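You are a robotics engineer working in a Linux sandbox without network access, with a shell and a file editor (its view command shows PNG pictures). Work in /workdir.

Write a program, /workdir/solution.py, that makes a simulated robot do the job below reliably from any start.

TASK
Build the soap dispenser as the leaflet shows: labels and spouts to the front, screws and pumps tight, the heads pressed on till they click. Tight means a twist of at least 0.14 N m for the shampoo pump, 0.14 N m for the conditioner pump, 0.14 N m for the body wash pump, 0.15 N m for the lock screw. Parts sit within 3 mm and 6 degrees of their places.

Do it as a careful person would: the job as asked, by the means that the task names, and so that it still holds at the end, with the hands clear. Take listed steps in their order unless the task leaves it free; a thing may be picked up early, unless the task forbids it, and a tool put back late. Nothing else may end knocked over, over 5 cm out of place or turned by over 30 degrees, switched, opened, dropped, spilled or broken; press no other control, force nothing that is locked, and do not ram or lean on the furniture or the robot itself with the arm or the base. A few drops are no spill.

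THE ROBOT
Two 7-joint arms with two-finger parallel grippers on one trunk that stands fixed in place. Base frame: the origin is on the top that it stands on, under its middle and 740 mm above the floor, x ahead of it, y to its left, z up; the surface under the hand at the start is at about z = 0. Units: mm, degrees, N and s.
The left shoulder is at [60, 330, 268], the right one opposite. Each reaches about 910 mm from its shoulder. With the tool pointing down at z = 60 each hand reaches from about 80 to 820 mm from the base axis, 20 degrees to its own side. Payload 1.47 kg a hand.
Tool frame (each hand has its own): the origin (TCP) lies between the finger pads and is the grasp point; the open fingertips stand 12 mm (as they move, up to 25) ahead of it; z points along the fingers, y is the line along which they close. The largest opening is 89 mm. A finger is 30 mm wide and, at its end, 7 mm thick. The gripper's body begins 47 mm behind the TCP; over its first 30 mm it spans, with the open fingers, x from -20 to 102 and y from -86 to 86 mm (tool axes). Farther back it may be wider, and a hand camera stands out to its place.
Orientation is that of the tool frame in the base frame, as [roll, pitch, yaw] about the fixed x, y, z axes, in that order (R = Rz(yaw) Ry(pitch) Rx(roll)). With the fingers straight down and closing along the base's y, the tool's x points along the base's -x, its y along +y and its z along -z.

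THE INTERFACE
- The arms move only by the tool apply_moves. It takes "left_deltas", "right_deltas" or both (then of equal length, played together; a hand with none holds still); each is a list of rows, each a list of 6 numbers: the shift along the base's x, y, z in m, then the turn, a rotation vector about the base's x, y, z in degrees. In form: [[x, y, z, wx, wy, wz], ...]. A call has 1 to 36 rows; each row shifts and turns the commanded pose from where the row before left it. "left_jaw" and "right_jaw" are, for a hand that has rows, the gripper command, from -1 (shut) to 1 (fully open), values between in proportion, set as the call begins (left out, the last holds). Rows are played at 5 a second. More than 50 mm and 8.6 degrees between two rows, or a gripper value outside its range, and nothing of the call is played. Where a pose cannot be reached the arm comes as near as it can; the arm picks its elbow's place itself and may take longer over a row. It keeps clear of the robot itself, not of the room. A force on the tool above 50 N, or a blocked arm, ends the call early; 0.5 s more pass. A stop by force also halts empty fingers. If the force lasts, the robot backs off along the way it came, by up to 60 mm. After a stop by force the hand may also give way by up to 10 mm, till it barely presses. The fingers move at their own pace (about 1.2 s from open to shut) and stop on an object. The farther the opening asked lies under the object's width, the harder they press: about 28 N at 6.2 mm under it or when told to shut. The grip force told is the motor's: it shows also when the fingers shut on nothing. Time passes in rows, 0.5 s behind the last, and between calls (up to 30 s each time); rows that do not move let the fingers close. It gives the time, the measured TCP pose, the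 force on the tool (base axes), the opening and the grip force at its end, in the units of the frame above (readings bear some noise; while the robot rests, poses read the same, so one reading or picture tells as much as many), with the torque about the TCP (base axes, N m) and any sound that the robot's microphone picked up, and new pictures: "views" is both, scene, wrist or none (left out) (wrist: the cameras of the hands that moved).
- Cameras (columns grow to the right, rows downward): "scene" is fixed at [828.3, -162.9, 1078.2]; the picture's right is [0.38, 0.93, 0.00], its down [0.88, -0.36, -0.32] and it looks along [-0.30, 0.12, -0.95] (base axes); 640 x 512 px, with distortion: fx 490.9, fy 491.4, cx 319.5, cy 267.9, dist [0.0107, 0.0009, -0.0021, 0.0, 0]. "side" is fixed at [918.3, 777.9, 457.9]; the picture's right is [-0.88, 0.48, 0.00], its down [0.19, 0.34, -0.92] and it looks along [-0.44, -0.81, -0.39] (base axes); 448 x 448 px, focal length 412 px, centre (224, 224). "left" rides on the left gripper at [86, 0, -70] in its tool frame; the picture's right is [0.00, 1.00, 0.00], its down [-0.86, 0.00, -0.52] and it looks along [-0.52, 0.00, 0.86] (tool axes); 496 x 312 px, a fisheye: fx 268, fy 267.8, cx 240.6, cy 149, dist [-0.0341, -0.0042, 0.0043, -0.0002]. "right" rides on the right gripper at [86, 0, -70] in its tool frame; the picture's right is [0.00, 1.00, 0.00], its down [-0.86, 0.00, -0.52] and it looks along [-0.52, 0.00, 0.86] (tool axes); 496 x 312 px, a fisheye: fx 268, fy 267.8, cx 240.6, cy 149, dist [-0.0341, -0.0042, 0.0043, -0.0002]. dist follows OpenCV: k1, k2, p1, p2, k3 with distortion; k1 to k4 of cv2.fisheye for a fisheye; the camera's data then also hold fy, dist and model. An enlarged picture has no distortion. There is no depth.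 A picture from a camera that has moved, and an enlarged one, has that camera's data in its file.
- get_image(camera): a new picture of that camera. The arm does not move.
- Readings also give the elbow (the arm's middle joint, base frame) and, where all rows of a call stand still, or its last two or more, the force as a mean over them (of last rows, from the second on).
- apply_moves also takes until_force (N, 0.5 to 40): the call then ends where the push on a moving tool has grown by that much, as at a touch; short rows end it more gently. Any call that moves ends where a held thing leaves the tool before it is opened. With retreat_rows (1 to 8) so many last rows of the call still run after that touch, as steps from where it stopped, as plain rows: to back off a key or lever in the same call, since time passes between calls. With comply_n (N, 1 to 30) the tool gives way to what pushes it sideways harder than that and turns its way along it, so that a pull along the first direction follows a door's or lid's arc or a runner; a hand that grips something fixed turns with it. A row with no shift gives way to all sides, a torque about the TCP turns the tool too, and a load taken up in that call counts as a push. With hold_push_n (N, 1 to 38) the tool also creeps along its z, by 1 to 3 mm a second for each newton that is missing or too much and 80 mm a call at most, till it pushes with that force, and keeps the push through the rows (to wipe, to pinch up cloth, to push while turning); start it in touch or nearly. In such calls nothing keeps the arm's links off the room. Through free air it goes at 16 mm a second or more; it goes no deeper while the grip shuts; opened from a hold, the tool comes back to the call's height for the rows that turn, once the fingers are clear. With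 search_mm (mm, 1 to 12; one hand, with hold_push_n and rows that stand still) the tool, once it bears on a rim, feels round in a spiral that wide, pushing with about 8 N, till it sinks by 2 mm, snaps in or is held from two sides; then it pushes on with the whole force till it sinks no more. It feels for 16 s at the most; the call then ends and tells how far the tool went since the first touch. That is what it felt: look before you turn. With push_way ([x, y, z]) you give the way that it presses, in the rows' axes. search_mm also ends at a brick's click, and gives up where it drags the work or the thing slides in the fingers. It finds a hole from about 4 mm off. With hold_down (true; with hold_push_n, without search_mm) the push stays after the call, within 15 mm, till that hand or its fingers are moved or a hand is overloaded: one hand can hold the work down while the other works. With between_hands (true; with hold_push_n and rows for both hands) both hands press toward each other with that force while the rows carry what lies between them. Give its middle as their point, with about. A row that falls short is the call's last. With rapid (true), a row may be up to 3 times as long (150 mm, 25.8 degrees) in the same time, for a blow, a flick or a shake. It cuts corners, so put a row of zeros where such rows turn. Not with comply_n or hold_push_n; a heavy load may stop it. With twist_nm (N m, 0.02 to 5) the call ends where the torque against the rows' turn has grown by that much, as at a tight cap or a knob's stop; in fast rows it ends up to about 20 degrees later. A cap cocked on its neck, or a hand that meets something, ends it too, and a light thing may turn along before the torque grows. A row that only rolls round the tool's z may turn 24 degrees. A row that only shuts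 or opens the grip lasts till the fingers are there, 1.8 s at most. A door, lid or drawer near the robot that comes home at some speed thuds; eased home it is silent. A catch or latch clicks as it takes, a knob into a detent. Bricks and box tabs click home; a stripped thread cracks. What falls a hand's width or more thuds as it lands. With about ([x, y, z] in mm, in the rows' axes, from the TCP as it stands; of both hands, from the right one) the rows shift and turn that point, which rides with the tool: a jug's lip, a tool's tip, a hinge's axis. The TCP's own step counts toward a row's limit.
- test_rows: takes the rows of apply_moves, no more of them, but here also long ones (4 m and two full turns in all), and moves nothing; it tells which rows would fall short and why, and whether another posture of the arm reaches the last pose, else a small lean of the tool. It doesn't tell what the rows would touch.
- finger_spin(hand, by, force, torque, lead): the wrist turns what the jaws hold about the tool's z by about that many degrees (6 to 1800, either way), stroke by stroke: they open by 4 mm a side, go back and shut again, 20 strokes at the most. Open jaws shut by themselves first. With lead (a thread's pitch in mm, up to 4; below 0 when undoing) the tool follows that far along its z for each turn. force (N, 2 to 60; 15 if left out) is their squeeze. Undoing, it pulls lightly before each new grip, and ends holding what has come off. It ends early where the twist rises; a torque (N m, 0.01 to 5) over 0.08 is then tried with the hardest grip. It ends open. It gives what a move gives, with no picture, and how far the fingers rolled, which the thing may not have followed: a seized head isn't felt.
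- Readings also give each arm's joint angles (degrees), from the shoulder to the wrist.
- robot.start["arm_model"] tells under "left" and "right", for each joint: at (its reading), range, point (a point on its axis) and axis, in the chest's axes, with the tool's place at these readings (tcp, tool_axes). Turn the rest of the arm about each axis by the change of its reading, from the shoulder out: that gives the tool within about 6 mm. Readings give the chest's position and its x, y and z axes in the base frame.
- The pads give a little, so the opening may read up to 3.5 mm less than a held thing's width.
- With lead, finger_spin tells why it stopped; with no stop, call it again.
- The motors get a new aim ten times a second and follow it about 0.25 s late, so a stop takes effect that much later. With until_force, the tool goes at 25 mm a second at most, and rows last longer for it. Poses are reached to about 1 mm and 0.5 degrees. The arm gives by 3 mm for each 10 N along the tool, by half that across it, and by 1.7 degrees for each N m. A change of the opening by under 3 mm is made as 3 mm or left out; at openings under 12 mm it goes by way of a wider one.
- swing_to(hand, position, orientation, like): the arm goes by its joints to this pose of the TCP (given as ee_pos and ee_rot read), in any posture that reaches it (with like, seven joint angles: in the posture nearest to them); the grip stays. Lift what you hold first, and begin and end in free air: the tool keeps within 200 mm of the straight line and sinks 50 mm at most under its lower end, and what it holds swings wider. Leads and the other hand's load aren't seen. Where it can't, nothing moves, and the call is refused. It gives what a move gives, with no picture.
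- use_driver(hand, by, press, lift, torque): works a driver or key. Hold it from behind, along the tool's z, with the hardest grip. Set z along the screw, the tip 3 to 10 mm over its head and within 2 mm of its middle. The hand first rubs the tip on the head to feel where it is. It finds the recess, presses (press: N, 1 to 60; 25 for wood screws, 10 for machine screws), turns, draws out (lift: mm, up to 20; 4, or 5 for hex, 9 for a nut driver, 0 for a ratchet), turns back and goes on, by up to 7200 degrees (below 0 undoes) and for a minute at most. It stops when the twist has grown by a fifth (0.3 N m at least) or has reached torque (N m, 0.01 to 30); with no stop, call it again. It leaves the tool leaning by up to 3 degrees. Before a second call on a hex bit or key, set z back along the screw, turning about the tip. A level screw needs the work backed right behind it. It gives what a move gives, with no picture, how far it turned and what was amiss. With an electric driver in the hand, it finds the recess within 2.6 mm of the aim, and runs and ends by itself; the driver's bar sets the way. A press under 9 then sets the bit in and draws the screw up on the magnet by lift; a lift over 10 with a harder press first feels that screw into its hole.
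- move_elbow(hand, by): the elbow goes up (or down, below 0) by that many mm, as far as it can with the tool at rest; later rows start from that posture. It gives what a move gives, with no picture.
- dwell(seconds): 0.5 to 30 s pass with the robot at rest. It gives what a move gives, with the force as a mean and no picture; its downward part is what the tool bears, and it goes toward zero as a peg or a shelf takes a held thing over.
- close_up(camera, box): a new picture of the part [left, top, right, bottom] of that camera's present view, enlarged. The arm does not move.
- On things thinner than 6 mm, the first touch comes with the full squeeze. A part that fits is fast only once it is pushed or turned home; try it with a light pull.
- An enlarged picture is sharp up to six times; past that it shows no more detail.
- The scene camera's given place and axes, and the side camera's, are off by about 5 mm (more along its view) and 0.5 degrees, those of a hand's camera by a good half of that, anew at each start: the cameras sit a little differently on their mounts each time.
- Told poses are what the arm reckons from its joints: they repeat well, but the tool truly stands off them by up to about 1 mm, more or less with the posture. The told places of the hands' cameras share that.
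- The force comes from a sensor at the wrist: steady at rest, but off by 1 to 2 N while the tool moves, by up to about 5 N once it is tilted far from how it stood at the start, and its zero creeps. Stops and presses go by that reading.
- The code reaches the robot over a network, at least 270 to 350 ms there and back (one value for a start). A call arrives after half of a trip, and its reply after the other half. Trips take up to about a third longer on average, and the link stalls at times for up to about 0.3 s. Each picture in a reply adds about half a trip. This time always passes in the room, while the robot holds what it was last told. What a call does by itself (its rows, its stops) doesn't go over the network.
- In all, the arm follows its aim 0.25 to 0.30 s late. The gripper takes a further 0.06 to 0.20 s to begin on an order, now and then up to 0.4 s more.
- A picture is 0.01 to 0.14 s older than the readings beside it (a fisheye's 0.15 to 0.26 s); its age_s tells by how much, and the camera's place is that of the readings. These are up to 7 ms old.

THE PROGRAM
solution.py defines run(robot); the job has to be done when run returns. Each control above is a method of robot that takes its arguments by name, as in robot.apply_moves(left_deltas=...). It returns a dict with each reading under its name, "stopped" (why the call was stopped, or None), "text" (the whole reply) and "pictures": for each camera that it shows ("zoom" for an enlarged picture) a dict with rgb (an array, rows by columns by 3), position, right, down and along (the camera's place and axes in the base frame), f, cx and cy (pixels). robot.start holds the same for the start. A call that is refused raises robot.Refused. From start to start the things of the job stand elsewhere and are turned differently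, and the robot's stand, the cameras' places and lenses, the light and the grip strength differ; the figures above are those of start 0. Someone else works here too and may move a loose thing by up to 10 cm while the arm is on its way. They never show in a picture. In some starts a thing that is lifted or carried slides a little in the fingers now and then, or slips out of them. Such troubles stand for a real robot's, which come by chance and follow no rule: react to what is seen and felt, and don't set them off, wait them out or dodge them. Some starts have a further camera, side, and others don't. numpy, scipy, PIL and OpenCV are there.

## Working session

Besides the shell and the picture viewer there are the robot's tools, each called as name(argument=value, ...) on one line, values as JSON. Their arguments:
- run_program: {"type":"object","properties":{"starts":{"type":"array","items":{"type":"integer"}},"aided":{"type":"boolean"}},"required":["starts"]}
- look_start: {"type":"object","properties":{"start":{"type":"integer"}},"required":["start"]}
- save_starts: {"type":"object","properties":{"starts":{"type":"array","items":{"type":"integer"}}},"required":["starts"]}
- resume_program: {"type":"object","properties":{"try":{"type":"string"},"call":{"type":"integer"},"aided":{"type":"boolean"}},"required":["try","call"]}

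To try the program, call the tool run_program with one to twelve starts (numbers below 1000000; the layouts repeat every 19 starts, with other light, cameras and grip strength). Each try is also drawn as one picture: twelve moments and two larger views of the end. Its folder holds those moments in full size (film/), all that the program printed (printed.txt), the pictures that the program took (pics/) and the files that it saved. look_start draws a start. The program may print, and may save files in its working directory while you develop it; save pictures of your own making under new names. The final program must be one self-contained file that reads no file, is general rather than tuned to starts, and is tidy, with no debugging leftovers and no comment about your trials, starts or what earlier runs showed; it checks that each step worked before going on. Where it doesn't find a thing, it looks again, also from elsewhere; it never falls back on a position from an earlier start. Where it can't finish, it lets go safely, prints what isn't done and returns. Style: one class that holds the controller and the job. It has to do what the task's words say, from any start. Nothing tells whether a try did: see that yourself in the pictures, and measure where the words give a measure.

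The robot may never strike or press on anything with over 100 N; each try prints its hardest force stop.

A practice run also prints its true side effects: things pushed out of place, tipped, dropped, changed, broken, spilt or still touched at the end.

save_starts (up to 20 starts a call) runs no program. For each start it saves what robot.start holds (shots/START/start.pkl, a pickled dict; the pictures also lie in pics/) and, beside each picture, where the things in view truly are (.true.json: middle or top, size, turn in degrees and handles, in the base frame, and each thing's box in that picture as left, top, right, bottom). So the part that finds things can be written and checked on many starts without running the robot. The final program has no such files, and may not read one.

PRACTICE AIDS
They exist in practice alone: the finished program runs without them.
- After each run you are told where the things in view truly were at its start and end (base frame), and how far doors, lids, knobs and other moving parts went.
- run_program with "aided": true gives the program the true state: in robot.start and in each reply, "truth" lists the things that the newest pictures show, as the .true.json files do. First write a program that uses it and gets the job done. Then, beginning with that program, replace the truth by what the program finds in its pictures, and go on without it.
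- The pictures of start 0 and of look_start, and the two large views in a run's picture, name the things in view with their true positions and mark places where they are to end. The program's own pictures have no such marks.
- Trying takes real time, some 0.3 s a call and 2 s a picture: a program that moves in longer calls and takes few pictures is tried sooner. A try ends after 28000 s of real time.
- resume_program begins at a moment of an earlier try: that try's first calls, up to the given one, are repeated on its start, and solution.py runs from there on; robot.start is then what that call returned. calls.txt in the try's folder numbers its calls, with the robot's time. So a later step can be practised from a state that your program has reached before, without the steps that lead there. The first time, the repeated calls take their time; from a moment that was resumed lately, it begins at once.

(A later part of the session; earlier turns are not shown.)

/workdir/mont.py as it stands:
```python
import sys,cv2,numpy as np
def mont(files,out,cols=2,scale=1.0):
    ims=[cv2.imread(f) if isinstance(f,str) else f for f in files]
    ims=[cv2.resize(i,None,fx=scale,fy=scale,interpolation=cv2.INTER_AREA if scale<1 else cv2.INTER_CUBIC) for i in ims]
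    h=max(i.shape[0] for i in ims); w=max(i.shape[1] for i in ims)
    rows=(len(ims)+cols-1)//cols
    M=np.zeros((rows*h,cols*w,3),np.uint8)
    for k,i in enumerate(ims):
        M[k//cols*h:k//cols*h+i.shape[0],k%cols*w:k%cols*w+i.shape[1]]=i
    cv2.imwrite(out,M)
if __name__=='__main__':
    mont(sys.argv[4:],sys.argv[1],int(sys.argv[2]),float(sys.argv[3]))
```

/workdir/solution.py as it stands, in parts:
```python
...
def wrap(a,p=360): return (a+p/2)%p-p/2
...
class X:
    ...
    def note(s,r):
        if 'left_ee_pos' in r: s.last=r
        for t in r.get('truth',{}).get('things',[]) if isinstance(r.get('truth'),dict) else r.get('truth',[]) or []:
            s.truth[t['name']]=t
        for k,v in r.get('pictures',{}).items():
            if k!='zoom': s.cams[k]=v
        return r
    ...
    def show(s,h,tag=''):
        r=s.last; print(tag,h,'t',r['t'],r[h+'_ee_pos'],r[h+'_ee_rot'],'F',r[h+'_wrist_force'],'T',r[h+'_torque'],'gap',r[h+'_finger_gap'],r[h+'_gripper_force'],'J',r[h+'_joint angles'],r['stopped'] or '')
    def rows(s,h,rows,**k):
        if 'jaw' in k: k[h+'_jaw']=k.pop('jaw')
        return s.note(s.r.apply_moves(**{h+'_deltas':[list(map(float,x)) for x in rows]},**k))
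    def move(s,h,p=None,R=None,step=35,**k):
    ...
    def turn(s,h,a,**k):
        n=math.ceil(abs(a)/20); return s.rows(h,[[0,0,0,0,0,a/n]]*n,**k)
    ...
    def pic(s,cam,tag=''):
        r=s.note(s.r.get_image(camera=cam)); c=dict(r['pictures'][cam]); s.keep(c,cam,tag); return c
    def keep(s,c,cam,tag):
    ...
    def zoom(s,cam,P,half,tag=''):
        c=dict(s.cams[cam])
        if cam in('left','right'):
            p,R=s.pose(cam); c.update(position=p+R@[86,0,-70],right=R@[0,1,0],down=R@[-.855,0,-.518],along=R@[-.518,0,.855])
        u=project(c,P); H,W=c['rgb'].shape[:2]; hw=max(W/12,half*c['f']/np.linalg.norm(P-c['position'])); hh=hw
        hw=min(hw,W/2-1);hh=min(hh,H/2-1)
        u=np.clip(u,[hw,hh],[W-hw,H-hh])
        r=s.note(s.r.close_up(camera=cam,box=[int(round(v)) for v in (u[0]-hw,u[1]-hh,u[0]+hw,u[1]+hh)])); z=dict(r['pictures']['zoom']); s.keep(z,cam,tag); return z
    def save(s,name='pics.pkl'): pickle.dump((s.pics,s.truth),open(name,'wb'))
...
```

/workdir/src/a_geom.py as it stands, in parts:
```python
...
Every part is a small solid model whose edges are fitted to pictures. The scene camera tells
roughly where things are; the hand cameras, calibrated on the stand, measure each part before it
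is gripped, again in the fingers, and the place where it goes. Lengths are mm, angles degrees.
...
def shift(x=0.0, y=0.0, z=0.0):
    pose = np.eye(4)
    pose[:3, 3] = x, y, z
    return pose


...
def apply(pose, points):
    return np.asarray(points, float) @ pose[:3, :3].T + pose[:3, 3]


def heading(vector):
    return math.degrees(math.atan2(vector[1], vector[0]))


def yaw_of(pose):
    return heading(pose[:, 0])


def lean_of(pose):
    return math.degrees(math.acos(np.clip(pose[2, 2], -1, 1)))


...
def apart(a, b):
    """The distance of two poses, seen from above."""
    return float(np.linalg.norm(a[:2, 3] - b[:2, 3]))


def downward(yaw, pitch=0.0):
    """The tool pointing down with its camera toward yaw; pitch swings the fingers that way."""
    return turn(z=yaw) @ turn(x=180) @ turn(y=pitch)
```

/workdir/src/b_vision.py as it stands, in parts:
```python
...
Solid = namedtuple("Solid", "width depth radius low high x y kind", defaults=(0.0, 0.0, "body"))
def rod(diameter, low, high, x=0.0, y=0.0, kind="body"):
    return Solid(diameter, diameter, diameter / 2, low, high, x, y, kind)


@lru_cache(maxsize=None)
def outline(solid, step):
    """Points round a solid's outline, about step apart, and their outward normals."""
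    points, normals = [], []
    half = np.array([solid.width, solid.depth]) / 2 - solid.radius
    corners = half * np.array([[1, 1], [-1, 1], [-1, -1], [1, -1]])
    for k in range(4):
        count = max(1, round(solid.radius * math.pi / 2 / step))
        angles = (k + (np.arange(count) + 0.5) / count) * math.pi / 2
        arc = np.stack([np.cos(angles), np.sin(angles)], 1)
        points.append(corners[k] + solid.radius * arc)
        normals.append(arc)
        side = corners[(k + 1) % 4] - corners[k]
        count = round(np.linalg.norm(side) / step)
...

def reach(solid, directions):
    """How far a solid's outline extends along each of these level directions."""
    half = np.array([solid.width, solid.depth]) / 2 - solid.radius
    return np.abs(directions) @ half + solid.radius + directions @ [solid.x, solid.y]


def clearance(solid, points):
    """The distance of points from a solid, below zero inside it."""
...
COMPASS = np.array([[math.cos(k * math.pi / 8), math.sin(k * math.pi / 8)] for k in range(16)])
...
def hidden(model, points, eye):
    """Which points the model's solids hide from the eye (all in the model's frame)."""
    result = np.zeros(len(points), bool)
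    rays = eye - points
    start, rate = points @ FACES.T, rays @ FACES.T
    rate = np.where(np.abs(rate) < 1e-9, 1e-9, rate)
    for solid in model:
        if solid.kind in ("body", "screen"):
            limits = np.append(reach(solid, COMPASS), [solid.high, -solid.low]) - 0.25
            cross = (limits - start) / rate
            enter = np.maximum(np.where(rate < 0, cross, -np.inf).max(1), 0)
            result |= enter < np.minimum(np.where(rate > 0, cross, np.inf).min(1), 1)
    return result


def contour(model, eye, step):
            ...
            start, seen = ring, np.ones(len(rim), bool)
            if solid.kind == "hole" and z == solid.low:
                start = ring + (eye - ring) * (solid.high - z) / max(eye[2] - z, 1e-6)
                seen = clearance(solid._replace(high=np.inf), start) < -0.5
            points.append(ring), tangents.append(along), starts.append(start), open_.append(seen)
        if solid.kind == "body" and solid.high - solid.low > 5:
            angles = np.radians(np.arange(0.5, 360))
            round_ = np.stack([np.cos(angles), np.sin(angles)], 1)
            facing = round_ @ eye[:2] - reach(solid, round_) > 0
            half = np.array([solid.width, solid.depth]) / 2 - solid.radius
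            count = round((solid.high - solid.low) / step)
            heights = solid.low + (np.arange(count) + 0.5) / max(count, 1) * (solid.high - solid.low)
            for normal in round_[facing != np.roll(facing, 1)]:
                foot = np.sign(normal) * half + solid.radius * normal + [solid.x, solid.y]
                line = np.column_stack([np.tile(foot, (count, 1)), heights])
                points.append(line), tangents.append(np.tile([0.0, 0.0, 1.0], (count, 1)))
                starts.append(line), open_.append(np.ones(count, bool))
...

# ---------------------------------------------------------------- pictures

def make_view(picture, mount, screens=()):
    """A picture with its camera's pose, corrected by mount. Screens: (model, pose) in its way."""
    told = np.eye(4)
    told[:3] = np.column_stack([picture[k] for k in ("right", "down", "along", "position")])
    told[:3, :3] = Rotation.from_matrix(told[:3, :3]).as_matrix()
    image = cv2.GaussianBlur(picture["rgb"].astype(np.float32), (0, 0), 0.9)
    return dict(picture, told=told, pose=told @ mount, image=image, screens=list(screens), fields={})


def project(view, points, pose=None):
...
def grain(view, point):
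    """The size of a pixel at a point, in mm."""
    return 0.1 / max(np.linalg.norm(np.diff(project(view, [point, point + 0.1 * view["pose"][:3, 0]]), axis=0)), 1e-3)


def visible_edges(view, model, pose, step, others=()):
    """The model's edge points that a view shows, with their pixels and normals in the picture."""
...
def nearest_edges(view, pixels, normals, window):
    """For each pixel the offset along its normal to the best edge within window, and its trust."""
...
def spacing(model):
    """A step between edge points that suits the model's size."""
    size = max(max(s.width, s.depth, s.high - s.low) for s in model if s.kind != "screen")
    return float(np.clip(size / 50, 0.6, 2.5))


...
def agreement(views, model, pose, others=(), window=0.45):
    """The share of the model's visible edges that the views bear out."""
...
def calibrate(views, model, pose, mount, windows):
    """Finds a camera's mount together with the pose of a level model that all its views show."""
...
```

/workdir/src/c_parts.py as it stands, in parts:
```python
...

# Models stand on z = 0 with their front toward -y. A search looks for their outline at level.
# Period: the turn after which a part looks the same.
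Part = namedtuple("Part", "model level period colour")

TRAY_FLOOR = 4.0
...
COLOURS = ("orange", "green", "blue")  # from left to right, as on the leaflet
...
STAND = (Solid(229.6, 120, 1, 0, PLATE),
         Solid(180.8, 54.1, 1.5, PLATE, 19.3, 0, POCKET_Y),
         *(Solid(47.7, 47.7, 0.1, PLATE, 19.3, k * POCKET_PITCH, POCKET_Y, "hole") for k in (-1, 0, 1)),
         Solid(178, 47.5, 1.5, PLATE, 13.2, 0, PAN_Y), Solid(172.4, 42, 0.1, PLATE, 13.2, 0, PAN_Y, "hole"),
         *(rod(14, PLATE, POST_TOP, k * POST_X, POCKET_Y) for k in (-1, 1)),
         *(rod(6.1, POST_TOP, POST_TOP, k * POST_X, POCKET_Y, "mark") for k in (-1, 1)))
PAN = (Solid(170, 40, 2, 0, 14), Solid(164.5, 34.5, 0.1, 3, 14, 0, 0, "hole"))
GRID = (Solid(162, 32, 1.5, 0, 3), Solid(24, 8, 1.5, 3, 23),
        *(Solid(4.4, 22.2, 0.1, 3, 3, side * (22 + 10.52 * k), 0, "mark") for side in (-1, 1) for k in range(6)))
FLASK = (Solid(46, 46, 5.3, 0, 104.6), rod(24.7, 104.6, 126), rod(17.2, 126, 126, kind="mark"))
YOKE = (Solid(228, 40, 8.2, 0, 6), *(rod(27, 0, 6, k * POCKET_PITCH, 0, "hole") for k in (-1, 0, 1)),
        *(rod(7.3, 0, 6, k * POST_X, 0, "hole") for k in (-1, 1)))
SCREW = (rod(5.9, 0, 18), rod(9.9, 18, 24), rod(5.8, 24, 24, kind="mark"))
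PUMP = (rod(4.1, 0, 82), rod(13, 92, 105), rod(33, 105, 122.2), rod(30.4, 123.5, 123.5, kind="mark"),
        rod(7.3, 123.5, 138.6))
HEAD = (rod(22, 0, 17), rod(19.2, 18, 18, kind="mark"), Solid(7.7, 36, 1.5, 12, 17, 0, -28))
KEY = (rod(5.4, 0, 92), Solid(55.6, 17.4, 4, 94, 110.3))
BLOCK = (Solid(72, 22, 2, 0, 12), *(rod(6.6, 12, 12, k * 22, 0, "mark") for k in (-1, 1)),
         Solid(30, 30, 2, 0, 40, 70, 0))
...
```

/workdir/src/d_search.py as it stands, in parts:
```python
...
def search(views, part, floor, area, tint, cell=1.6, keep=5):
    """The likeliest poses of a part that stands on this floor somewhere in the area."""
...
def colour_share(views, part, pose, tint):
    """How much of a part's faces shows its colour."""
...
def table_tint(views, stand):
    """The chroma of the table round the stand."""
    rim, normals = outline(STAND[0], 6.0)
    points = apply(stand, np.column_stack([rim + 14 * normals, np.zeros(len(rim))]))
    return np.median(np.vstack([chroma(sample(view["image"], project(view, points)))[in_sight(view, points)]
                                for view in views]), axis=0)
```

View /workdir/pics/a.jpg

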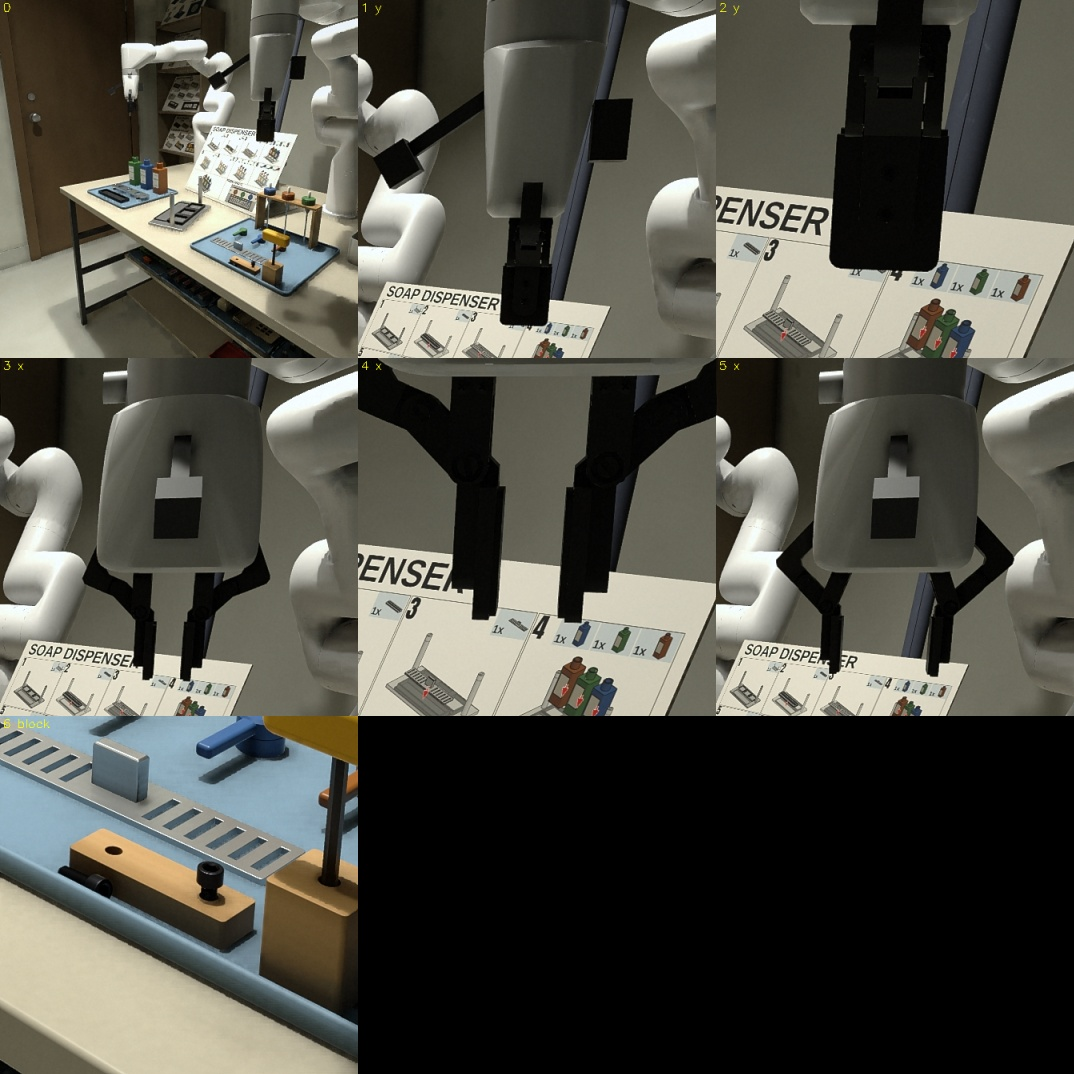

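```bash
cd /workdir; python3 - <<'E'
s=open('src/c_parts.py').read()
a=s.index('BLOCK = ('); 
s=s[:a]+'''BLOCK = (Solid(72, 22, 2, 0, 12), *(rod(6.6, 12, 12, k * 22, 0, "mark") for k in (-1, 1)))

PARTS = {"stand": Part(STAND, 0, 14, 360), "yoke": Part(YOKE, 14, 6, 180),
         "grid": Part(GRID, TRAY_FLOOR, 3, 180), "pan": Part(PAN, TRAY_FLOOR, 14, 180),
         "key": Part(KEY, TRAY_FLOOR, 110, 180, "yellow"), "block": Part(BLOCK, TRAY_FLOOR, 12, 180, "wood"),
         **{f"{colour} flask": Part(FLASK, TRAY_FLOOR, 104, 90, colour) for colour in COLOURS},
         **{f"{colour} pump": Part(PUMP, 11, 122, 0, colour) for colour in COLOURS},
         **{f"{colour} head": Part(HEAD, TRAY_FLOOR, 17, 360, colour) for colour in COLOURS}}


# ---------------------------------------------------------------- the arms

SIDES = {"left": 1, "right": -1}
LONGEST = 640.0  # from a shoulder to its wrist


def fingertip(gap):
    """How far the fingertips stand ahead of the TCP at an opening."""
    return math.sqrt(55 ** 2 - ((gap - 17) / 2) ** 2) - 29.5


def fingers(gap):
    """The fingers in the tool's frame, as screens."""
    tip = fingertip(gap)
    return tuple(Solid(33, depth, 0.1, low, high, 0, side * (gap + depth - 1) / 2, "screen") for side in (-1, 1)
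                 for depth, low, high in ((8.5, tip - 9, tip + 0.7), (15.5, tip - 70, tip - 8)))


def shoulder(hand):
    return np.array([60.0, 330.0 * SIDES[hand], 268.0])


def stretch(hand, pose):
    """How far the wrist lies from the shoulder with the tool at this pose."""
    arm = pose[:3, 3] - 247 * pose[:3, 2] - shoulder(hand)
    along = arm @ pose[:3, 2]
    return math.hypot(along, math.sqrt(arm @ arm - along ** 2) - 76)


def bearing(hand, pose):
    return heading(pose[:3, 3] - shoulder(hand))


def tool_yaw(pose):
    return heading(pose[:, 1]) + 90


def wrist_turn(hand, pose):
    """How far the tool is turned from the middle of the wrist's range."""
    return wrap(tool_yaw(pose) - bearing(hand, pose))
'''
s=s.replace('''# Models stand on z = 0 with their front toward -y. A search looks for their outline at level.
# Period: the turn after which a part looks the same.
Part = namedtuple("Part", "model level period colour")''','''# Models stand on z = 0 with their front toward -y. Floor: the height at which a part waits.
# Level: the height of the outline that a search looks for. Period: the turn that leaves it the same.
Part = namedtuple("Part", "model floor level period colour", defaults=(None,))''')
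open('src/c_parts.py','w').write(s)
E
cat > src/e_robot.py <<'E'


# ---------------------------------------------------------------- the controller and the job

class Failed(Exception):
    """A step did not work."""


class Builder:
    def __init__(self, robot):
        self.robot = robot
        self.state = robot.start
        self.lenses = robot.start["pictures"]
        self.mounts = {camera: np.eye(4) for camera in ("scene", *SIDES)}
        self.told = {hand: inv(self.tool(hand)) @ camera_pose(self.lenses[hand]) for hand in SIDES}
        self.tint = None
        self.places = {}   # the pose of every known thing that is not in a hand or on the stand
        self.mounted = {}  # the poses of the mounted parts in the stand's frame
        self.held = {}     # for a hand: the part's name and its pose in the tool's frame

    # ---- moving

    def call(self, control, **arguments):
        reply = getattr(self.robot, control)(**arguments)
        if "left_ee_pos" in reply:
            self.state = reply
        return reply

    def tool(self, hand):
        pose = shift(*self.state[f"{hand}_ee_pos"])
        pose[:3, :3] = Rotation.from_euler("xyz", self.state[f"{hand}_ee_rot"], degrees=True).as_matrix()
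        return pose

    def gap(self, hand):
        return self.state[f"{hand}_finger_gap"]

    def play(self, hand, rows, opening=None, **options):
        """Plays rows (mm and degrees) in as many calls as it takes; tells whether all were played."""
        rows = [[float(value) for value in row] for row in np.array(rows) / [1000, 1000, 1000, 1, 1, 1]]
        if opening is not None:
            options[f"{hand}_jaw"] = float(np.clip(opening / 44.5 - 1, -1, 1))
        for first in range(0, len(rows), 36):
            if self.call("apply_moves", **{f"{hand}_deltas": rows[first:first + 36]}, **options)["stopped"]:
                return False
        return True

    def move(self, hand, *poses, step=40.0, rest=2, **options):
        """Goes through the poses in straight lines and rests."""
        rows, start = [], self.tool(hand)
        for pose in poses:
            way = pose[:3, 3] - start[:3, 3]
            twist = Rotation.from_matrix(pose[:3, :3] @ start[:3, :3].T).as_rotvec(degrees=True)
            count = max(1, math.ceil(max(np.linalg.norm(way) / step, np.linalg.norm(twist) / 8.4)))
            rows += [np.append(way, twist) / count] * count
            start = pose
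        return self.play(hand, rows + [np.zeros(6)] * rest, **options)

    def reach(self, hand, *poses, **options):
        """Goes through free air to the last of the poses, and makes sure that it got there."""
        for _ in range(3):
            if not self.move(hand, *poses, **options):
                raise Failed(f"the {hand} hand was stopped: {self.state['stopped']}")
            poses, error = poses[-1:], inv(self.tool(hand)) @ poses[-1]
            if np.linalg.norm(error[:3, 3]) < 0.4 and Rotation.from_matrix(error[:3, :3]).magnitude() < 0.005:
                return
        if np.linalg.norm(error[:3, 3]) > 2:
            raise Failed(f"the {hand} hand does not reach {poses[0][:3, 3].round()}")

    def jaws(self, hand, opening):
        self.play(hand, np.zeros((3, 6)), opening)

    def travel(self, hand, goal, opening=None):
        """Goes to a pose over everything in the way, turning the way that suits the wrist."""
        start = self.tool(hand)
        wound = SIDES[hand] * self.state[f"{hand}_joint angles"][6]
        wound += wrap(wrist_turn(hand, start) - wound)
        spin = wrist_turn(hand, goal) - wound + wrap(bearing(hand, goal) - bearing(hand, start))
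        lean = Rotation.from_matrix(start[:3, :3].T @ (turn(z=-spin) @ goal)[:3, :3]).as_rotvec(degrees=True)
        count = max(1, math.ceil(max(apart(start, goal) / 39, (abs(spin) + np.linalg.norm(lean)) / 8.2)))
        poses = []
        for share in np.linspace(0, 1, count + 1):
            pose = turn(z=share * spin) @ start @ turn(*(share * lean))
            pose[:3, 3] = start[:3, 3] + share * (goal[:3, 3] - start[:3, 3])
            poses.append(pose)
        needs = np.array([self.safe_height(hand, pose) for pose in poses])
        needs = np.minimum(np.maximum.accumulate(needs), np.maximum.accumulate(needs[::-1])[::-1])
        for pose, need in zip(poses, needs):
            pose[2, 3] = need
        self.reach(hand, *poses, goal, step=48, opening=opening)

    def safe_height(self, hand, pose):
        """The TCP's height at which the hand and its load pass over the things near this pose."""
        points = apply(pose, self.hand_points(hand, self.gap(hand)))
        rise = 0.0
        for model, place in self.world():
            local = apply(inv(place), points)
            for solid in model:
                if solid.kind in ("body", "screen"):
                    near = clearance(solid._replace(low=-np.inf, high=np.inf), local) < 28
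                    if near.any():
                        rise = max(rise, solid.high + 12 - local[near, 2].min())
        return pose[2, 3] + rise

    def hand_points(self, hand, gap):
        """Points on the gripper and on what it holds, in the tool's frame."""
        points = [surface(gripper(round(gap)))]
        if hand in self.held:
            name, grip = self.held[hand]
            points.append(apply(grip, surface(model_of(name))))
        return np.vstack(points)

    def park(self, hand):
        self.travel(hand, shift(330, 540 * SIDES[hand], 330) @ downward(38 * SIDES[hand]))

    # ---- seeing

    def world(self, without=None):
        """The known things as models and poses."""
        things = dict(self.places, **{name: self.places["stand"] @ pose for name, pose in self.mounted.items()})
        return [(model_of(name), pose) for name, pose in things.items() if name != without]

    def look(self, camera, points):
        """A view that shows these points as large as it can."""
        lens = self.lenses[camera]
        told = self.tool(camera) @ self.told[camera] if camera in SIDES else camera_pose(lens)
        pixels = project(lens, points, told @ self.mounts[camera])
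        size = np.array(lens["rgb"].shape[1::-1])
        low, high = np.clip(pixels.min(0), 0, size), np.clip(pixels.max(0), 0, size)
        if camera in SIDES and (high - low).max() > size[1]:
            picture = self.call("get_image", camera=camera)["pictures"][camera]
        else:
            half = np.maximum((high - low) / 2, size[0] / 12)
            middle = np.clip((low + high) / 2, half, size - half)
            box = [int(round(value)) for value in (*(middle - half), *(middle + half))]
            picture = self.call("close_up", camera=camera, box=box)["pictures"]["zoom"]
        screens = [(fingers(self.gap(camera)), self.tool(camera))] if camera in SIDES else []
        return make_view(picture, self.mounts[camera], screens)

    def look_at(self, camera, model, pose, margin):
        points = apply(pose, surface(model))
        return self.look(camera, np.vstack([points + margin * way for way in np.vstack([np.eye(3), -np.eye(3)])]))

    def overview(self):
        """The table as the scene camera sees it with both arms aside, in three enlarged views."""
        for hand in SIDES:
            self.park(hand)
        return [self.look_at("scene", (Solid(420, 400, 1, 0, 100),), shift(510, y), 0) for y in (-340, 0, 340)]

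    def find(self, views, name, area=TABLE):
        """The best place for a part in the views, and how well it is borne out."""
        part = PARTS[name]
        found = []
        for pose in search(views, part, part.floor, area, self.tint):
            pose, score = fit(views, part.model, pose, (3, 3, 0, 0, 0, 3 * bool(part.period)), step=1.5)
            if part.colour:
                score *= min(1, colour_share(views, part, pose, self.tint) / 0.35)
            if name in ("pan", "grid", "yoke") and self.taken(name, pose):
                score = 0
            found.append((pose, score))
        return max(found, key=lambda each: each[1])

    def taken(self, name, pose):
        """Whether another large part is known to lie at this pose."""
        return any(other != name and clearance(PARTS[other].model[0]._replace(low=-np.inf, high=np.inf),
                                               apply(inv(self.places[other]), pose[:3, 3])) < 10
                   for other in ("stand", "yoke", "grid", "pan") if other in self.places)

    def survey(self):
        views = self.overview()
        rough, _ = self.find(views, "stand")
        self.places["stand"], self.tint = rough, table_tint(views, rough)
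        for hand in ("left", "right"):
            self.calibrate_hand(hand)
            self.park(hand)
        told = views[0]["told"]
        self.mounts["scene"] = inv(told) @ self.places["stand"] @ inv(rough) @ told
        for view in views:
            view["pose"] = view["told"] @ self.mounts["scene"]
        for name in list(PARTS)[1:]:
            self.places[name], _ = self.find(views, name)

    def calibrate_hand(self, hand):
        """Finds how the hand's camera sits from views of the stand on all sides."""
        stand, views = self.places["stand"], []
        inward = stand[:2, 3] - shoulder(hand)[:2]
        middle = shoulder(hand)[:2] + inward * min(1, 620 / np.linalg.norm(inward))
        for spin, height in ((-115, 175), (-40, 215), (40, 165), (115, 190)):
            self.travel(hand, shift(*middle, height) @ downward(heading(inward) + spin))
            views.append(self.look_at(hand, STAND, stand, 10))
        stand, _ = fit(views, STAND, stand, (24, 24, 0, 0, 0, 3), step=3.0)
        stand, mount = calibrate(views, STAND, stand, np.eye(4), (5, 4, 3, 2, 2, 1.5, 1, 1, 0.7, 0.5, 0.5))
        self.places["stand"], self.mounts[hand] = stand, mount
        self.note("calibrated", views, STAND, stand, mount)

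    def note(self, *arguments):
        pass
E
python3 - <<'E'
s=open('/workdir/src/b_vision.py').read()
s=s.replace('''def make_view(picture, mount, screens=()):
    """A picture with its camera's pose, corrected by mount. Screens: (model, pose) in its way."""
    told = np.eye(4)
    told[:3] = np.column_stack([picture[k] for k in ("right", "down", "along", "position")])
    told[:3, :3] = Rotation.from_matrix(told[:3, :3]).as_matrix()
''','''def camera_pose(picture):
    pose = np.eye(4)
    pose[:3] = np.column_stack([picture[k] for k in ("right", "down", "along", "position")])
    pose[:3, :3] = Rotation.from_matrix(pose[:3, :3]).as_matrix()
    return pose


def make_view(picture, mount, screens=()):
    """A picture with its camera's pose, corrected by mount. Screens: (model, pose) in its way."""
    told = camera_pose(picture)
''')
s=s.replace('''def reach(solid, directions):''','''@lru_cache(maxsize=None)
def surface(model):
    """Points all over a model's sides."""
    points = []
    for solid in model:
        if solid.kind in ("body", "screen"):
            rim = outline(solid, 5.0)[0]
            for z in np.linspace(solid.low, solid.high, math.ceil((solid.high - solid.low) / 9) + 1):
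                points.append(np.column_stack([rim, np.full(len(rim), z)]))
    return np.vstack(points)


def extent(solid, directions):''')
s=s.replace('reach(solid, COMPASS)','extent(solid, COMPASS)').replace('reach(solid, round_)','extent(solid, round_)')
open('/workdir/src/b_vision.py','w').write(s)
s=open('/workdir/src/c_parts.py').read()
s=s.replace('''def shoulder(hand):''','''@lru_cache(maxsize=None)
def gripper(gap):
    """The whole hand in the tool's frame: fingers, links, body, the box on its back and the camera."""
    tip = fingertip(gap)
    pads = (Solid(31, depth, 0.1, low, high, 0, side * (gap + depth) / 2) for side in (-1, 1)
            for depth, low, high in ((7, tip - 9, tip), (13.5, tip - 45, tip - 9)))
    return (*pads, Solid(18, 110 + 0.7 * gap, 0.1, -60, -35), Solid(52, 104, 12, -80, -47),
            Solid(76, 104, 12, -150, -80), Solid(24, 40, 0.1, -118, -80, -45), Solid(34, 28, 0.1, -98, -66, 95),
            Solid(50, 12, 0.1, -130, -88, 60))


def shoulder(hand):''')
s=s.replace('''

# ---------------------------------------------------------------- the arms
''','''TABLE = ((280, 740), (-560, 560))


def model_of(name):
    return SCREW if name.endswith("screw") else PARTS[name].model


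# ---------------------------------------------------------------- the arms
''')
open('/workdir/src/c_parts.py','w').write(s)
E
cat > dev/harness.py <<'E'


# ================= development harness (not part of the final program)
import pickle, time, traceback, base64, zlib, os
np.set_printoptions(suppress=True, precision=2, linewidth=170)
def xyzw(p): return np.array([*p[:3,3],yaw_of(p),lean_of(p)])
def six(p): return np.array([*p[:3,3],*Rotation.from_matrix(p[:3,:3]).as_rotvec(degrees=True)])
def draw(view,items,gain=1.3,others=()):
    im=(255*(view['rgb'][...,::-1]/255.)**(1/gain)).astype(np.uint8).copy()
    for model,pose in items:
        pts,px,n=visible_edges(view,model,pose,spacing(model),others)
        if not len(pts): continue
        o,t=nearest_edges(view,px,n,max(.45/grain(view,apply(pose,pts.mean(0))),1))
        for p,k in zip(px,t): cv2.circle(im,tuple(int(v) for v in p*16),14,(0,255,0) if k>.5 else(0,0,255),-1,cv2.LINE_AA,4)
    return im
def slim(v): return {k:x for k,x in v.items() if k not in('image','fields')}
LOG=[]; FITS=[]; COUNT=[0]; LOUD=[False]
def log(*a):
    line=f'[{COUNT[0]}] '+' '.join(str(x) for x in a); LOG.append(line)
    if LOUD[0]: print(line)
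    open('log.txt','a').write(line+'\n')
_fit=fit
def fit(views,model,pose,spans,others=(),step=1.0):
    t=time.time(); r=_fit(views,model,pose,spans,others,step)
    if len(views)!=3 or views[0]['rgb'].shape[1]!=640:
        k=len(FITS); FITS.append(dict(views=[slim(v) for v in views],model=[tuple(s) for s in model],start=pose,spans=spans,others=[([tuple(s) for s in m],p) for m,p in others],step=step,pose=r[0],score=r[1],call=COUNT[0]))
        for v in FITS[-1]['views']: v['screens']=[([tuple(s) for s in m],p) for m,p in v['screens']]
        name=[n for n,m in globals().items() if n.isupper() and m is model]
        log(f'  fit{k}',name[0] if name else '?',xyzw(r[0]),'d',six(inv(pose)@r[0]),f'score {r[1]:.2f} {time.time()-t:.1f}s')
        im=draw(views[-1],[(model,r[0])],others=others); cv2.putText(im,f'{k} c{COUNT[0]} {r[1]:.2f}',(3,14),0,.5,(0,255,255),1); cv2.imwrite(f'fit{k:03}.jpg',im)
    return r
class Dev(Builder):
    truth={}
    def call(self,control,**a):
        COUNT[0]+=1
        r=Builder.call(self,control,**a)
        for t in r.get('truth') or []: self.truth[t['name']]=t
        if control not in('get_image','close_up'):
            h='left' if any('left' in str(k) for k in list(a)+[a.get('hand')]) else 'right'
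            opts={k:v for k,v in a.items() if 'deltas' not in k}
            extra={k:v for k,v in r.items() if k not in self.robot.start and k!='truth'}
            if control=='test_rows': log('   ',r['text'][:300])
            else: log('   ',h[0],control if control!='apply_moves' else len(a[h+'_deltas']),opts or '',f"t{r['t']:.0f}",xyzw(self.tool(h))[:3],f'y{tool_yaw(self.tool(h)):.0f} l{180-lean_of(self.tool(h)):.1f}','F',np.array(r[h+'_wrist_force']),'T',np.array(r[h+'_torque']),'gap',r[h+'_finger_gap'],r[h+'_gripper_force'],'j7',r[h+'_joint angles'][6],r['stopped'] or '',extra or '')
            if control!='apply_moves' or r['stopped']: log('      TEXT',' / '.join(l for l in r['text'].split('\n') if not l.startswith(('left_','right_','chest','t:')))[:500])
        return r
    def note(self,what,*a):
        if what=='calibrated':
            views,model,pose,mount=a; log('mount',six(mount),'stand',xyzw(pose),[round(agreement([v],model,pose),2) for v in views])
        else: log(what,*a)
    def checkpoint(self,tag):
        d={k:v for k,v in self.__dict__.items() if k not in('robot','state')}
        pickle.dump(d,open(f'ck_{COUNT[0]}.pkl','wb')); log('CHECKPOINT',tag)
    @classmethod
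    def resume(cls,robot,path):
        b=cls.__new__(cls); b.__dict__.update(pickle.load(open(path,'rb'))); b.robot=robot; b.state=robot.start
        COUNT[0]=int(path.split('_')[-1][:-4]); return b
    def snap(self,tag,centre,half=130):
        v=self.look_at('scene',(Solid(2*half,2*half,1,0,half),),shift(*centre[:2]),0); cv2.imwrite(f'snap_{COUNT[0]}_{tag}.jpg',v['rgb'][...,::-1]); return v
def guarded(f):
    def run(robot):
        try: f(robot)
        except Exception: log(traceback.format_exc()); print(traceback.format_exc()[-900:])
        finally: pickle.dump(FITS,open('fits.pkl','wb'))
    return run
E
cat > build.sh <<'E'
#!/bin/bash
# ./build.sh            final program;  ./build.sh dev/tN.py   with harness and test script
cd /workdir
if [ -z "$1" ]; then cat src/*.py > solution.py; else cat src/*.py dev/harness.py "$1" > solution.py; fi
python3 -m py_compile solution.py && (python3 -m pyflakes solution.py 2>/dev/null | grep -v "imported but\|redefinition" | head; true)
E
chmod +x build.sh
cat > dev/t1.py <<'E'
@guarded
def run(robot):
    b=Dev(robot); b.survey()
    for n,p in b.places.items(): log(n,xyzw(p))
    b.checkpoint('survey')
E
./build.sh dev/t1.py
```

```text
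(no output)
```

run_program(starts=[0], aided=true)

```text
start 0: the program ran to its end; ended at 106 s after 45 calls; force stops 0; side effects: none; picture: runs/007_start0/film.png
truly, at the start (base frame, mm): dispenser stand middle [496.0, 10.0, 58.0], turned 102.0 degrees; shampoo flask middle [408.0, -251.0, 67.0], turned 83.0 degrees; body wash flask middle [397.0, -335.0, 67.0], turned 83.0 degrees; conditioner flask middle [386.0, -419.0, 67.0], turned 83.0 degrees; drip grid middle [553.0, 265.0, 16.0], turned 93.0 degrees; bottle yoke middle [491.0, -347.0, 17.0], turned 83.0 degrees; drip pan middle [566.0, -357.0, 11.0], turned 83.0 degrees; shampoo pump middle [392.0, 298.0, 81.0], turned 93.0 degrees; body wash pump middle [395.0, 242.0, 81.0], turned 93.0 degrees; conditioner pump middle [390.0, 354.0, 81.0], turned 93.0 degrees; shampoo pump head middle [474.0, 366.0, 13.0], turned -175.0 degrees; conditioner pump head middle [488.0, 217.0, 13.0], turned 93.0 degrees; lock screw middle [603.0, 349.0, 16.0], turned 93.0 degrees; body wash pump head middle [486.0, 277.0, 13.0], turned 93.0 degrees; lock screw middle [605.0, 305.0, 16.0], turned 93.0 degrees; pump tray middle [497.0, 302.0, 58.0], turned 93.0 degrees
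truly, at the end (base frame, mm): dispenser stand middle [496.0, 10.0, 58.0], turned 102.0 degrees; shampoo flask middle [408.0, -251.0, 67.0], turned 83.0 degrees; body wash flask middle [397.0, -335.0, 67.0], turned 83.0 degrees; conditioner flask middle [386.0, -419.0, 67.0], turned 83.0 degrees; drip grid middle [553.0, 265.0, 16.0], turned 93.0 degrees; bottle yoke middle [491.0, -347.0, 17.0], turned 83.0 degrees; drip pan middle [566.0, -357.0, 11.0], turned 83.0 degrees; shampoo pump middle [392.0, 298.0, 81.0], turned 93.0 degrees; body wash pump middle [395.0, 242.0, 81.0], turned 93.0 degrees; conditioner pump middle [390.0, 354.0, 81.0], turned 93.0 degrees; shampoo pump head middle [474.0, 366.0, 13.0], turned -175.0 degrees; conditioner pump head middle [488.0, 217.0, 13.0], turned 93.0 degrees; lock screw middle [603.0, 349.0, 16.0], turned 93.0 degrees; body wash pump head middle [486.0, 277.0, 13.0], turned 93.0 degrees; lock screw middle [605.0, 305.0, 16.0], turned 93.0 degrees; guest towel middle [256.0, 535.0, 24.0], its own corners [[373.0, 495.0, 7.0], [357.0, 599.0, 7.0], [149.0, 599.0, 25.0], [131.0, 475.0, 49.0]], 26% lying open
```

```bash
cd /workdir; ls runs/007_start0; cut -c1-200 runs/007_start0/log.txt; head -12 runs/007_start0/calls.txt | cut -c1-200
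```

```text
calls.txt
ck_45.pkl
film
film.png
fit000.jpg
fit001.jpg
fits.pkl
log.txt
pics
printed.txt
solution.py
[1]     l 31  t7 [329.9 541.1 329.9] y38 l0.4 F [ 0.2 -0.1 -0.1] T [0.01 0.01 0.  ] gap 88.9 0.1 j7 17.7  {'left_mean force': [-0.1, 0.13, -0.09], 'right_mean force': [0.0, 0.02, -0.02], "left joints 
[2]     l 3  t8 [330.1 540.4 330.1] y38 l0.4 F [0.  0.1 0.1] T [-0.01 -0.01  0.  ] gap 88.9 0.0 j7 17.6  {'left_mean force': [-0.09, -0.09, -0.07], 'right_mean force': [0.0, 0.04, -0.03], "left joints
[3]     l 3  t10 [330.2 540.1 330.1] y38 l0.3 F [-0.1 -0.1  0. ] T [ 0.01 -0.02  0.  ] gap 88.9 0.0 j7 17.6  {'left_mean force': [-0.12, 0.08, -0.02], 'right_mean force': [0.03, 0.05, -0.05], "left jo
[4]     r 31  t17 [ 331.6 -540.1  330.3] y-38 l0.2 F [ 0.   0.  -0.3] T [0.   0.01 0.  ] gap 88.9 0.2 j7 17.3  {'left_mean force': [-0.1, 0.0, -0.03], 'right_mean force': [0.11, -0.13, -0.23], "right 
[5]     r 3  t18 [ 330.4 -539.3  330.1] y-38 l0.2 F [ 0.1 -0.2 -0.4] T [0.03 0.03 0.  ] gap 88.9 0.0 j7 17.8  {'left_mean force': [-0.1, 0.01, -0.05], 'right_mean force': [0.1, -0.13, -0.36], "right j
[6]     r 3  t20 [ 329.1 -539.7  330.2] y-38 l0.4 F [ 0.2 -0.2 -0.2] T [0.02 0.02 0.01] gap 88.9 0.0 j7 17.9  {'left_mean force': [-0.11, 0.02, -0.07], 'right_mean force': [0.1, -0.15, -0.32], "right 
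[10]     l 28  t33 [500.2  16.5 173.6] y209 l0.1 F [0.2 0.2 0. ] T [-0.02  0.01  0.  ] gap 88.9 0.0 j7 -121.3  {'left_mean force': [0.25, -0.05, -0.11], 'right_mean force': [0.14, -0.25, -0.22], "left
[11]     l 3  t34 [500.3  16.2 175.4] y209 l0.1 F [0. 0. 0.] T [ 0.   -0.01  0.  ] gap 88.9 0.0 j7 -121.2  {'left_mean force': [-0.02, 0.12, -0.05], 'right_mean force': [0.16, -0.27, -0.23], "left joi
[12]     l 3  t36 [500.2  16.3 175.4] y210 l0.4 F [ 0.1  0.  -0.1] T [0.   0.01 0.  ] gap 88.9 0.1 j7 -120.6  {'left_mean force': [0.11, 0.04, -0.08], 'right_mean force': [0.12, -0.27, -0.19], "left j
[14]     l 14  t40 [500.4  15.6 215.4] y-76 l0.1 F [0.  0.3 0. ] T [-0.05 -0.01  0.  ] gap 88.9 0.1 j7 -47.4  {'left_mean force': [0.02, 0.33, 0.09], 'right_mean force': [0.14, -0.27, -0.18], "left jo
[15]     l 3  t41 [500.4  16.  215.1] y-76 l0.3 F [ 0.3  0.1 -0.1] T [-0.01  0.04  0.01] gap 88.9 0.1 j7 -47.6  {'left_mean force': [-0.04, 0.09, -0.01], 'right_mean force': [0.12, -0.31, -0.2], "left
[16]     l 3  t43 [500.1  16.1 215. ] y-75 l0.1 F [-0.1 -0.2  0. ] T [ 0.03 -0.01  0.  ] gap 88.9 0.0 j7 -46.9  {'left_mean force': [0.11, -0.06, -0.08], 'right_mean force': [0.11, -0.3, -0.21], "left
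[18]     l 14  t47 [500.2  16.2 164.6] y4 l0.1 F [0.2 0.1 0.2] T [0.   0.01 0.  ] gap 88.9 0.0 j7 27.1  {'left_mean force': [0.19, 0.21, 0.13], 'right_mean force': [0.13, -0.34, -0.27], "left joints a
[19]     l 3  t48 [500.2  16.1 164.6] y4 l0.1 F [0.2 0.2 0.1] T [-0.02  0.01  0.  ] gap 88.9 0.2 j7 27.1  {'left_mean force': [0.1, 0.12, 0.16], 'right_mean force': [0.12, -0.35, -0.27], "left joints 
[20]     l 3  t50 [499.7  15.1 165.6] y5 l0.3 F [ 0.1  0.  -0.1] T [0. 0. 0.] gap 88.9 0.0 j7 27.9  {'left_mean force': [0.03, 0.08, 0.06], 'right_mean force': [0.12, -0.37, -0.25], "left joints allow
[22]     l 14  t54 [500.6  16.5 189.6] y79 l0.2 F [0.3 0.1 0. ] T [-0.02  0.02  0.  ] gap 88.9 0.1 j7 97.2  {'left_mean force': [0.18, 0.26, -0.06], 'right_mean force': [0.11, -0.39, -0.28], "left joi
[23]     l 3  t56 [500.4  15.7 190.1] y79 l0.5 F [0.1 0.2 0. ] T [-0.02  0.01  0.  ] gap 88.9 0.1 j7 96.9  {'left_mean force': [0.0, 0.28, -0.04], 'right_mean force': [0.11, -0.43, -0.28], "left joint
[24]     l 3  t57 [500.2  15.7 190.2] y79 l0.1 F [0.1 0.4 0. ] T [-0.06  0.01  0.  ] gap 88.9 0.1 j7 97.3  {'left_mean force': [0.19, 0.15, 0.02], 'right_mean force': [0.11, -0.41, -0.29], "left joint
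[25]   fit0 STAND [498.    12.83   0.   102.69   0.  ] d [-2.5   2.84  0.    0.    0.    0.12] score 0.45 1.9s
[25] mount [ 1.36 -0.08  2.23  0.36 -0.19  0.22] stand [497.54  12.25   0.   102.49   0.  ] [0.51, 0.87, 0.48, 0.36]
[26]     l 19  t65 [330.4 540.5 329.1] y38 l0.1 F [0.2 0.3 0. ] T [-0.04  0.    0.  ] gap 88.9 0.0 j7 50.7  {'left_mean force': [-0.28, 0.6, -0.07], 'right_mean force': [0.08, -0.35, -0.34], "left joi
[27]     l 3  t67 [330.4 540.5 329.8] y38 l0.1 F [0.2 0.2 0. ] T [-0.03  0.01 -0.01] gap 88.9 0.2 j7 50.7  {'left_mean force': [0.26, 0.22, 0.06], 'right_mean force': [0.08, -0.37, -0.34], "left joint
[28]     l 3  t68 [330.4 540.5 329.8] y38 l0.1 F [0.2 0.2 0. ] T [-0.03  0.02  0.  ] gap 88.9 0.0 j7 50.7  {'left_mean force': [0.26, 0.25, 0.05], 'right_mean force': [0.08, -0.38, -0.31], "left joint
[29]     r 19  t73 [497.4  11.8 175.3] y-77 l0.2 F [ 0.2 -0.4  0. ] T [0.06 0.02 0.  ] gap 88.9 0.0 j7 117.8  {'left_mean force': [0.18, 0.25, -0.03], 'right_mean force': [0.35, -0.06, -0.11], "right 
[30]     r 3  t74 [497.3  11.8 175.1] y-77 l0.4 F [ 0.1 -0.3 -0.2] T [0.05 0.02 0.  ] gap 88.9 0.0 j7 118.0  {'left_mean force': [0.16, 0.31, -0.17], 'right_mean force': [0.08, -0.36, -0.17], "right j
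[31]     r 3  t76 [497.3  12.  175.1] y-77 l0.4 F [ 0.1 -0.2 -0.1] T [0.03 0.02 0.  ] gap 88.9 0.1 j7 118.7  {'left_mean force': [0.2, 0.29, -0.17], 'right_mean force': [0.08, -0.2, -0.14], "right joi
[33]     r 14  t80 [498.2  12.3 214.8] y-2 l0.0 F [ 0.  -0.3 -0.2] T [0.05 0.   0.  ] gap 88.9 0.0 j7 45.0  {'left_mean force': [0.19, 0.29, -0.19], 'right_mean force': [0.0, -0.3, -0.09], "right join
[34]     r 3  t81 [496.8  12.5 214.8] y-2 l0.0 F [ 0.1 -0.3 -0.2] T [0.04 0.02 0.  ] gap 88.9 0.0 j7 45.1  {'left_mean force': [0.23, 0.32, -0.18], 'right_mean force': [0.04, -0.2, -0.23], "right join
[35]     r 3  t83 [497.9  12.3 215.9] y-2 l0.0 F [ 0.3 -0.1 -0.1] T [0.02 0.04 0.  ] gap 88.9 0.0 j7 45.0  {'left_mean force': [0.23, 0.3, -0.2], 'right_mean force': [0.23, -0.11, -0.04], "right joint
[37]     r 14  t87 [497.8  11.6 163.9] y78 l0.2 F [ 0.2 -0.4 -0.1] T [0.06 0.03 0.01] gap 88.9 0.1 j7 -30.9  {'left_mean force': [0.28, 0.3, -0.16], 'right_mean force': [0.08, -0.33, -0.11], "right jo
[38]     r 3  t88 [496.7  13.1 165.3] y78 l0.3 F [ 0.3 -0.3 -0.3] T [0.04 0.04 0.  ] gap 88.9 0.0 j7 -30.9  {'left_mean force': [0.28, 0.29, -0.16], 'right_mean force': [0.34, -0.27, -0.3], "right joi
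[39]     r 3  t90 [498.1  12.1 164.9] y78 l0.4 F [ 0.1 -0.4 -0.3] T [0.06 0.01 0.  ] gap 88.9 0.0 j7 -30.7  {'left_mean force': [0.29, 0.3, -0.17], 'right_mean force': [0.15, -0.33, -0.19], "right joi
[41]     r 14  t94 [497.5  12.  189.9] y153 l0.1 F [ 0.4 -0.2 -0.2] T [0.03 0.06 0.  ] gap 88.9 0.0 j7 -103.0  {'left_mean force': [0.29, 0.31, -0.14], 'right_mean force': [0.25, -0.18, -0.2], "right 
[42]   fit1 STAND [497.88   9.82   0.   102.65   0.  ] d [-2.44  0.2   0.    0.    0.    0.16] score 0.48 1.3s
[42] mount [-0.77 -0.84  2.93  0.11  0.02 -0.2 ] stand [497.81  10.19   0.   102.69   0.  ] [0.84, 0.76, 0.8, 0.75]
[43]     r 28  t103 [ 328.7 -540.2  329.7] y-38 l0.3 F [ 0.2 -0.3 -0.1] T [0.06 0.04 0.  ] gap 88.9 0.2 j7 -6.7  {'left_mean force': [0.28, 0.31, -0.15], 'right_mean force': [0.13, -0.58, -0.15], "rig
[44]     r 3  t104 [ 330.2 -539.6  329.4] y-38 l0.3 F [-0.1 -0.2 -0.2] T [ 0.02 -0.01  0.  ] gap 88.9 0.0 j7 -6.4  {'left_mean force': [0.27, 0.3, -0.17], 'right_mean force': [0.01, -0.11, -0.21], "ri
[45]     r 3  t106 [ 329.7 -540.6  330.5] y-38 l0.3 F [ 0.1 -0.2 -0.2] T [0.02 0.02 0.  ] gap 88.9 0.1 j7 -6.5  {'left_mean force': [0.27, 0.29, -0.16], 'right_mean force': [0.1, -0.13, -0.23], "right
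[45] stand [497.81  10.19   0.   102.69   0.  ]
[45] yoke [ 495.77 -349.18   14.     83.2     0.  ]
[45] grid [552.65 267.61   4.    93.04   0.  ]
[45] pan [ 570.5  -358.35    4.     83.15    0.  ]
[45] key [600.14 401.46   4.    92.76   0.  ]
[45] block [604.1  331.2    4.    92.88   0.  ]
[45] orange flask [ 410.57 -253.05    4.     83.56    0.  ]
[45] green flask [ 390.37 -422.98    4.     81.92    0.  ]
[45] blue flask [ 400.32 -338.09    4.     82.49    0.  ]
[45] orange pump [390.24 299.88  11.     0.     0.  ]
[45] green pump [387.33 356.5   11.     0.     0.  ]
[45] blue pump [393.34 243.38  11.     0.     0.  ]
[45] orange head [ 473.76  351.78    4.   -175.33    0.  ]
[45] green head [470.52 218.27   4.    92.46   0.  ]
[45] blue head [467.43 278.75   4.    92.2    0.  ]
[45] CHECKPOINT survey
1 7.0 s apply_moves
2 8.4 s apply_moves
3 9.9 s apply_moves
4 16.9 s apply_moves
5 18.4 s apply_moves
6 19.8 s apply_moves
7 20.1 s close_up
8 20.6 s close_up
9 21.2 s close_up
10 33.0 s apply_moves
11 34.4 s apply_moves
12 35.9 s apply_moves
```

```bash
cd /workdir; sed -n 1p runs/007_start0/log.txt | cut -c150-; cat > dev/fitlib.py <<'E'
exec(open('/workdir/dev/vis.py').read())
def six(p): return np.array([*p[:3,3],*Rotation.from_matrix(p[:3,:3]).as_rotvec(degrees=True)])
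def M(m): return tuple(Solid(*s) for s in m)
def load(run):
    F=pickle.load(open(glob.glob(f'/workdir/runs/{run}*/fits.pkl')[0],'rb'))
    for f in F:
        f['model']=M(f['model']); f['others']=[(M(m),p) for m,p in f['others']]
        for v in f['views']:
            v['screens']=[(M(m),p) for m,p in v['screens']]; v['image']=cv2.GaussianBlur(v['rgb'].astype(np.float32),(0,0),.9); v['fields']={}
    return F
E
cat > dev/c1.py <<'E'
exec(open('/workdir/dev/fitlib.py').read())
F=load('007')
ims=[]
for f in F:
    V=f['views']
    for v in V:
        p,s=fit([v],STAND,f['start'],(10,10,4,0,0,2),step=2); print(xyzw(p),round(s,2),v['rgb'].shape,v.get('model'),v['age_s']); ims.append(draw(v,[(STAND,p)]))
    p,m=calibrate(V,STAND,f['pose'],np.eye(4),(8,8,6,6,5,5,4,4,3,2,2,1.5,1,1,.7,.5,.5)); print(xyzw(p),six(m),[round(agreement([v],STAND,p),2) for v in V])
mont(ims,'pics/a.jpg',4,.8)
E
python3 dev/c1.py
```

```text
ight_mean force': [0.0, 0.02, -0.02], "left joints allow a turn about the tool's z of": [250.0, -180.0]}
[498.81   9.42   2.36 102.75   0.  ] 0.74 (312, 496, 3) fisheye 0.226
[498.1   12.93   2.82 102.84   0.  ] 0.87 (496, 496, 3) None 0.242
[495.59  12.94   2.56 102.81   0.  ] 0.77 (312, 496, 3) fisheye 0.238
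[495.06   9.77   3.92 102.65   0.  ] 0.79 (496, 496, 3) None 0.211
[496.77  10.6    0.   102.68   0.  ] [ 2.52  0.63  1.72  0.7  -0.15  0.1 ] [0.75, 0.87, 0.75, 0.85]
[497.03   9.75   3.27 102.53   0.  ] 0.86 (496, 496, 3) None 0.225
[498.03   9.11   2.76 102.49   0.  ] 0.76 (496, 496, 3) None 0.228
[499.03  10.39   3.49 102.43   0.  ] 0.8 (496, 496, 3) None 0.204
[497.73  11.06   3.47 102.45   0.  ] 0.76 (496, 496, 3) None 0.224
[497.81  10.19   0.   102.93   0.  ] [-1.1  -0.85  2.94  0.11  0.13 -0.4 ] [0.84, 0.76, 0.81, 0.75]
```

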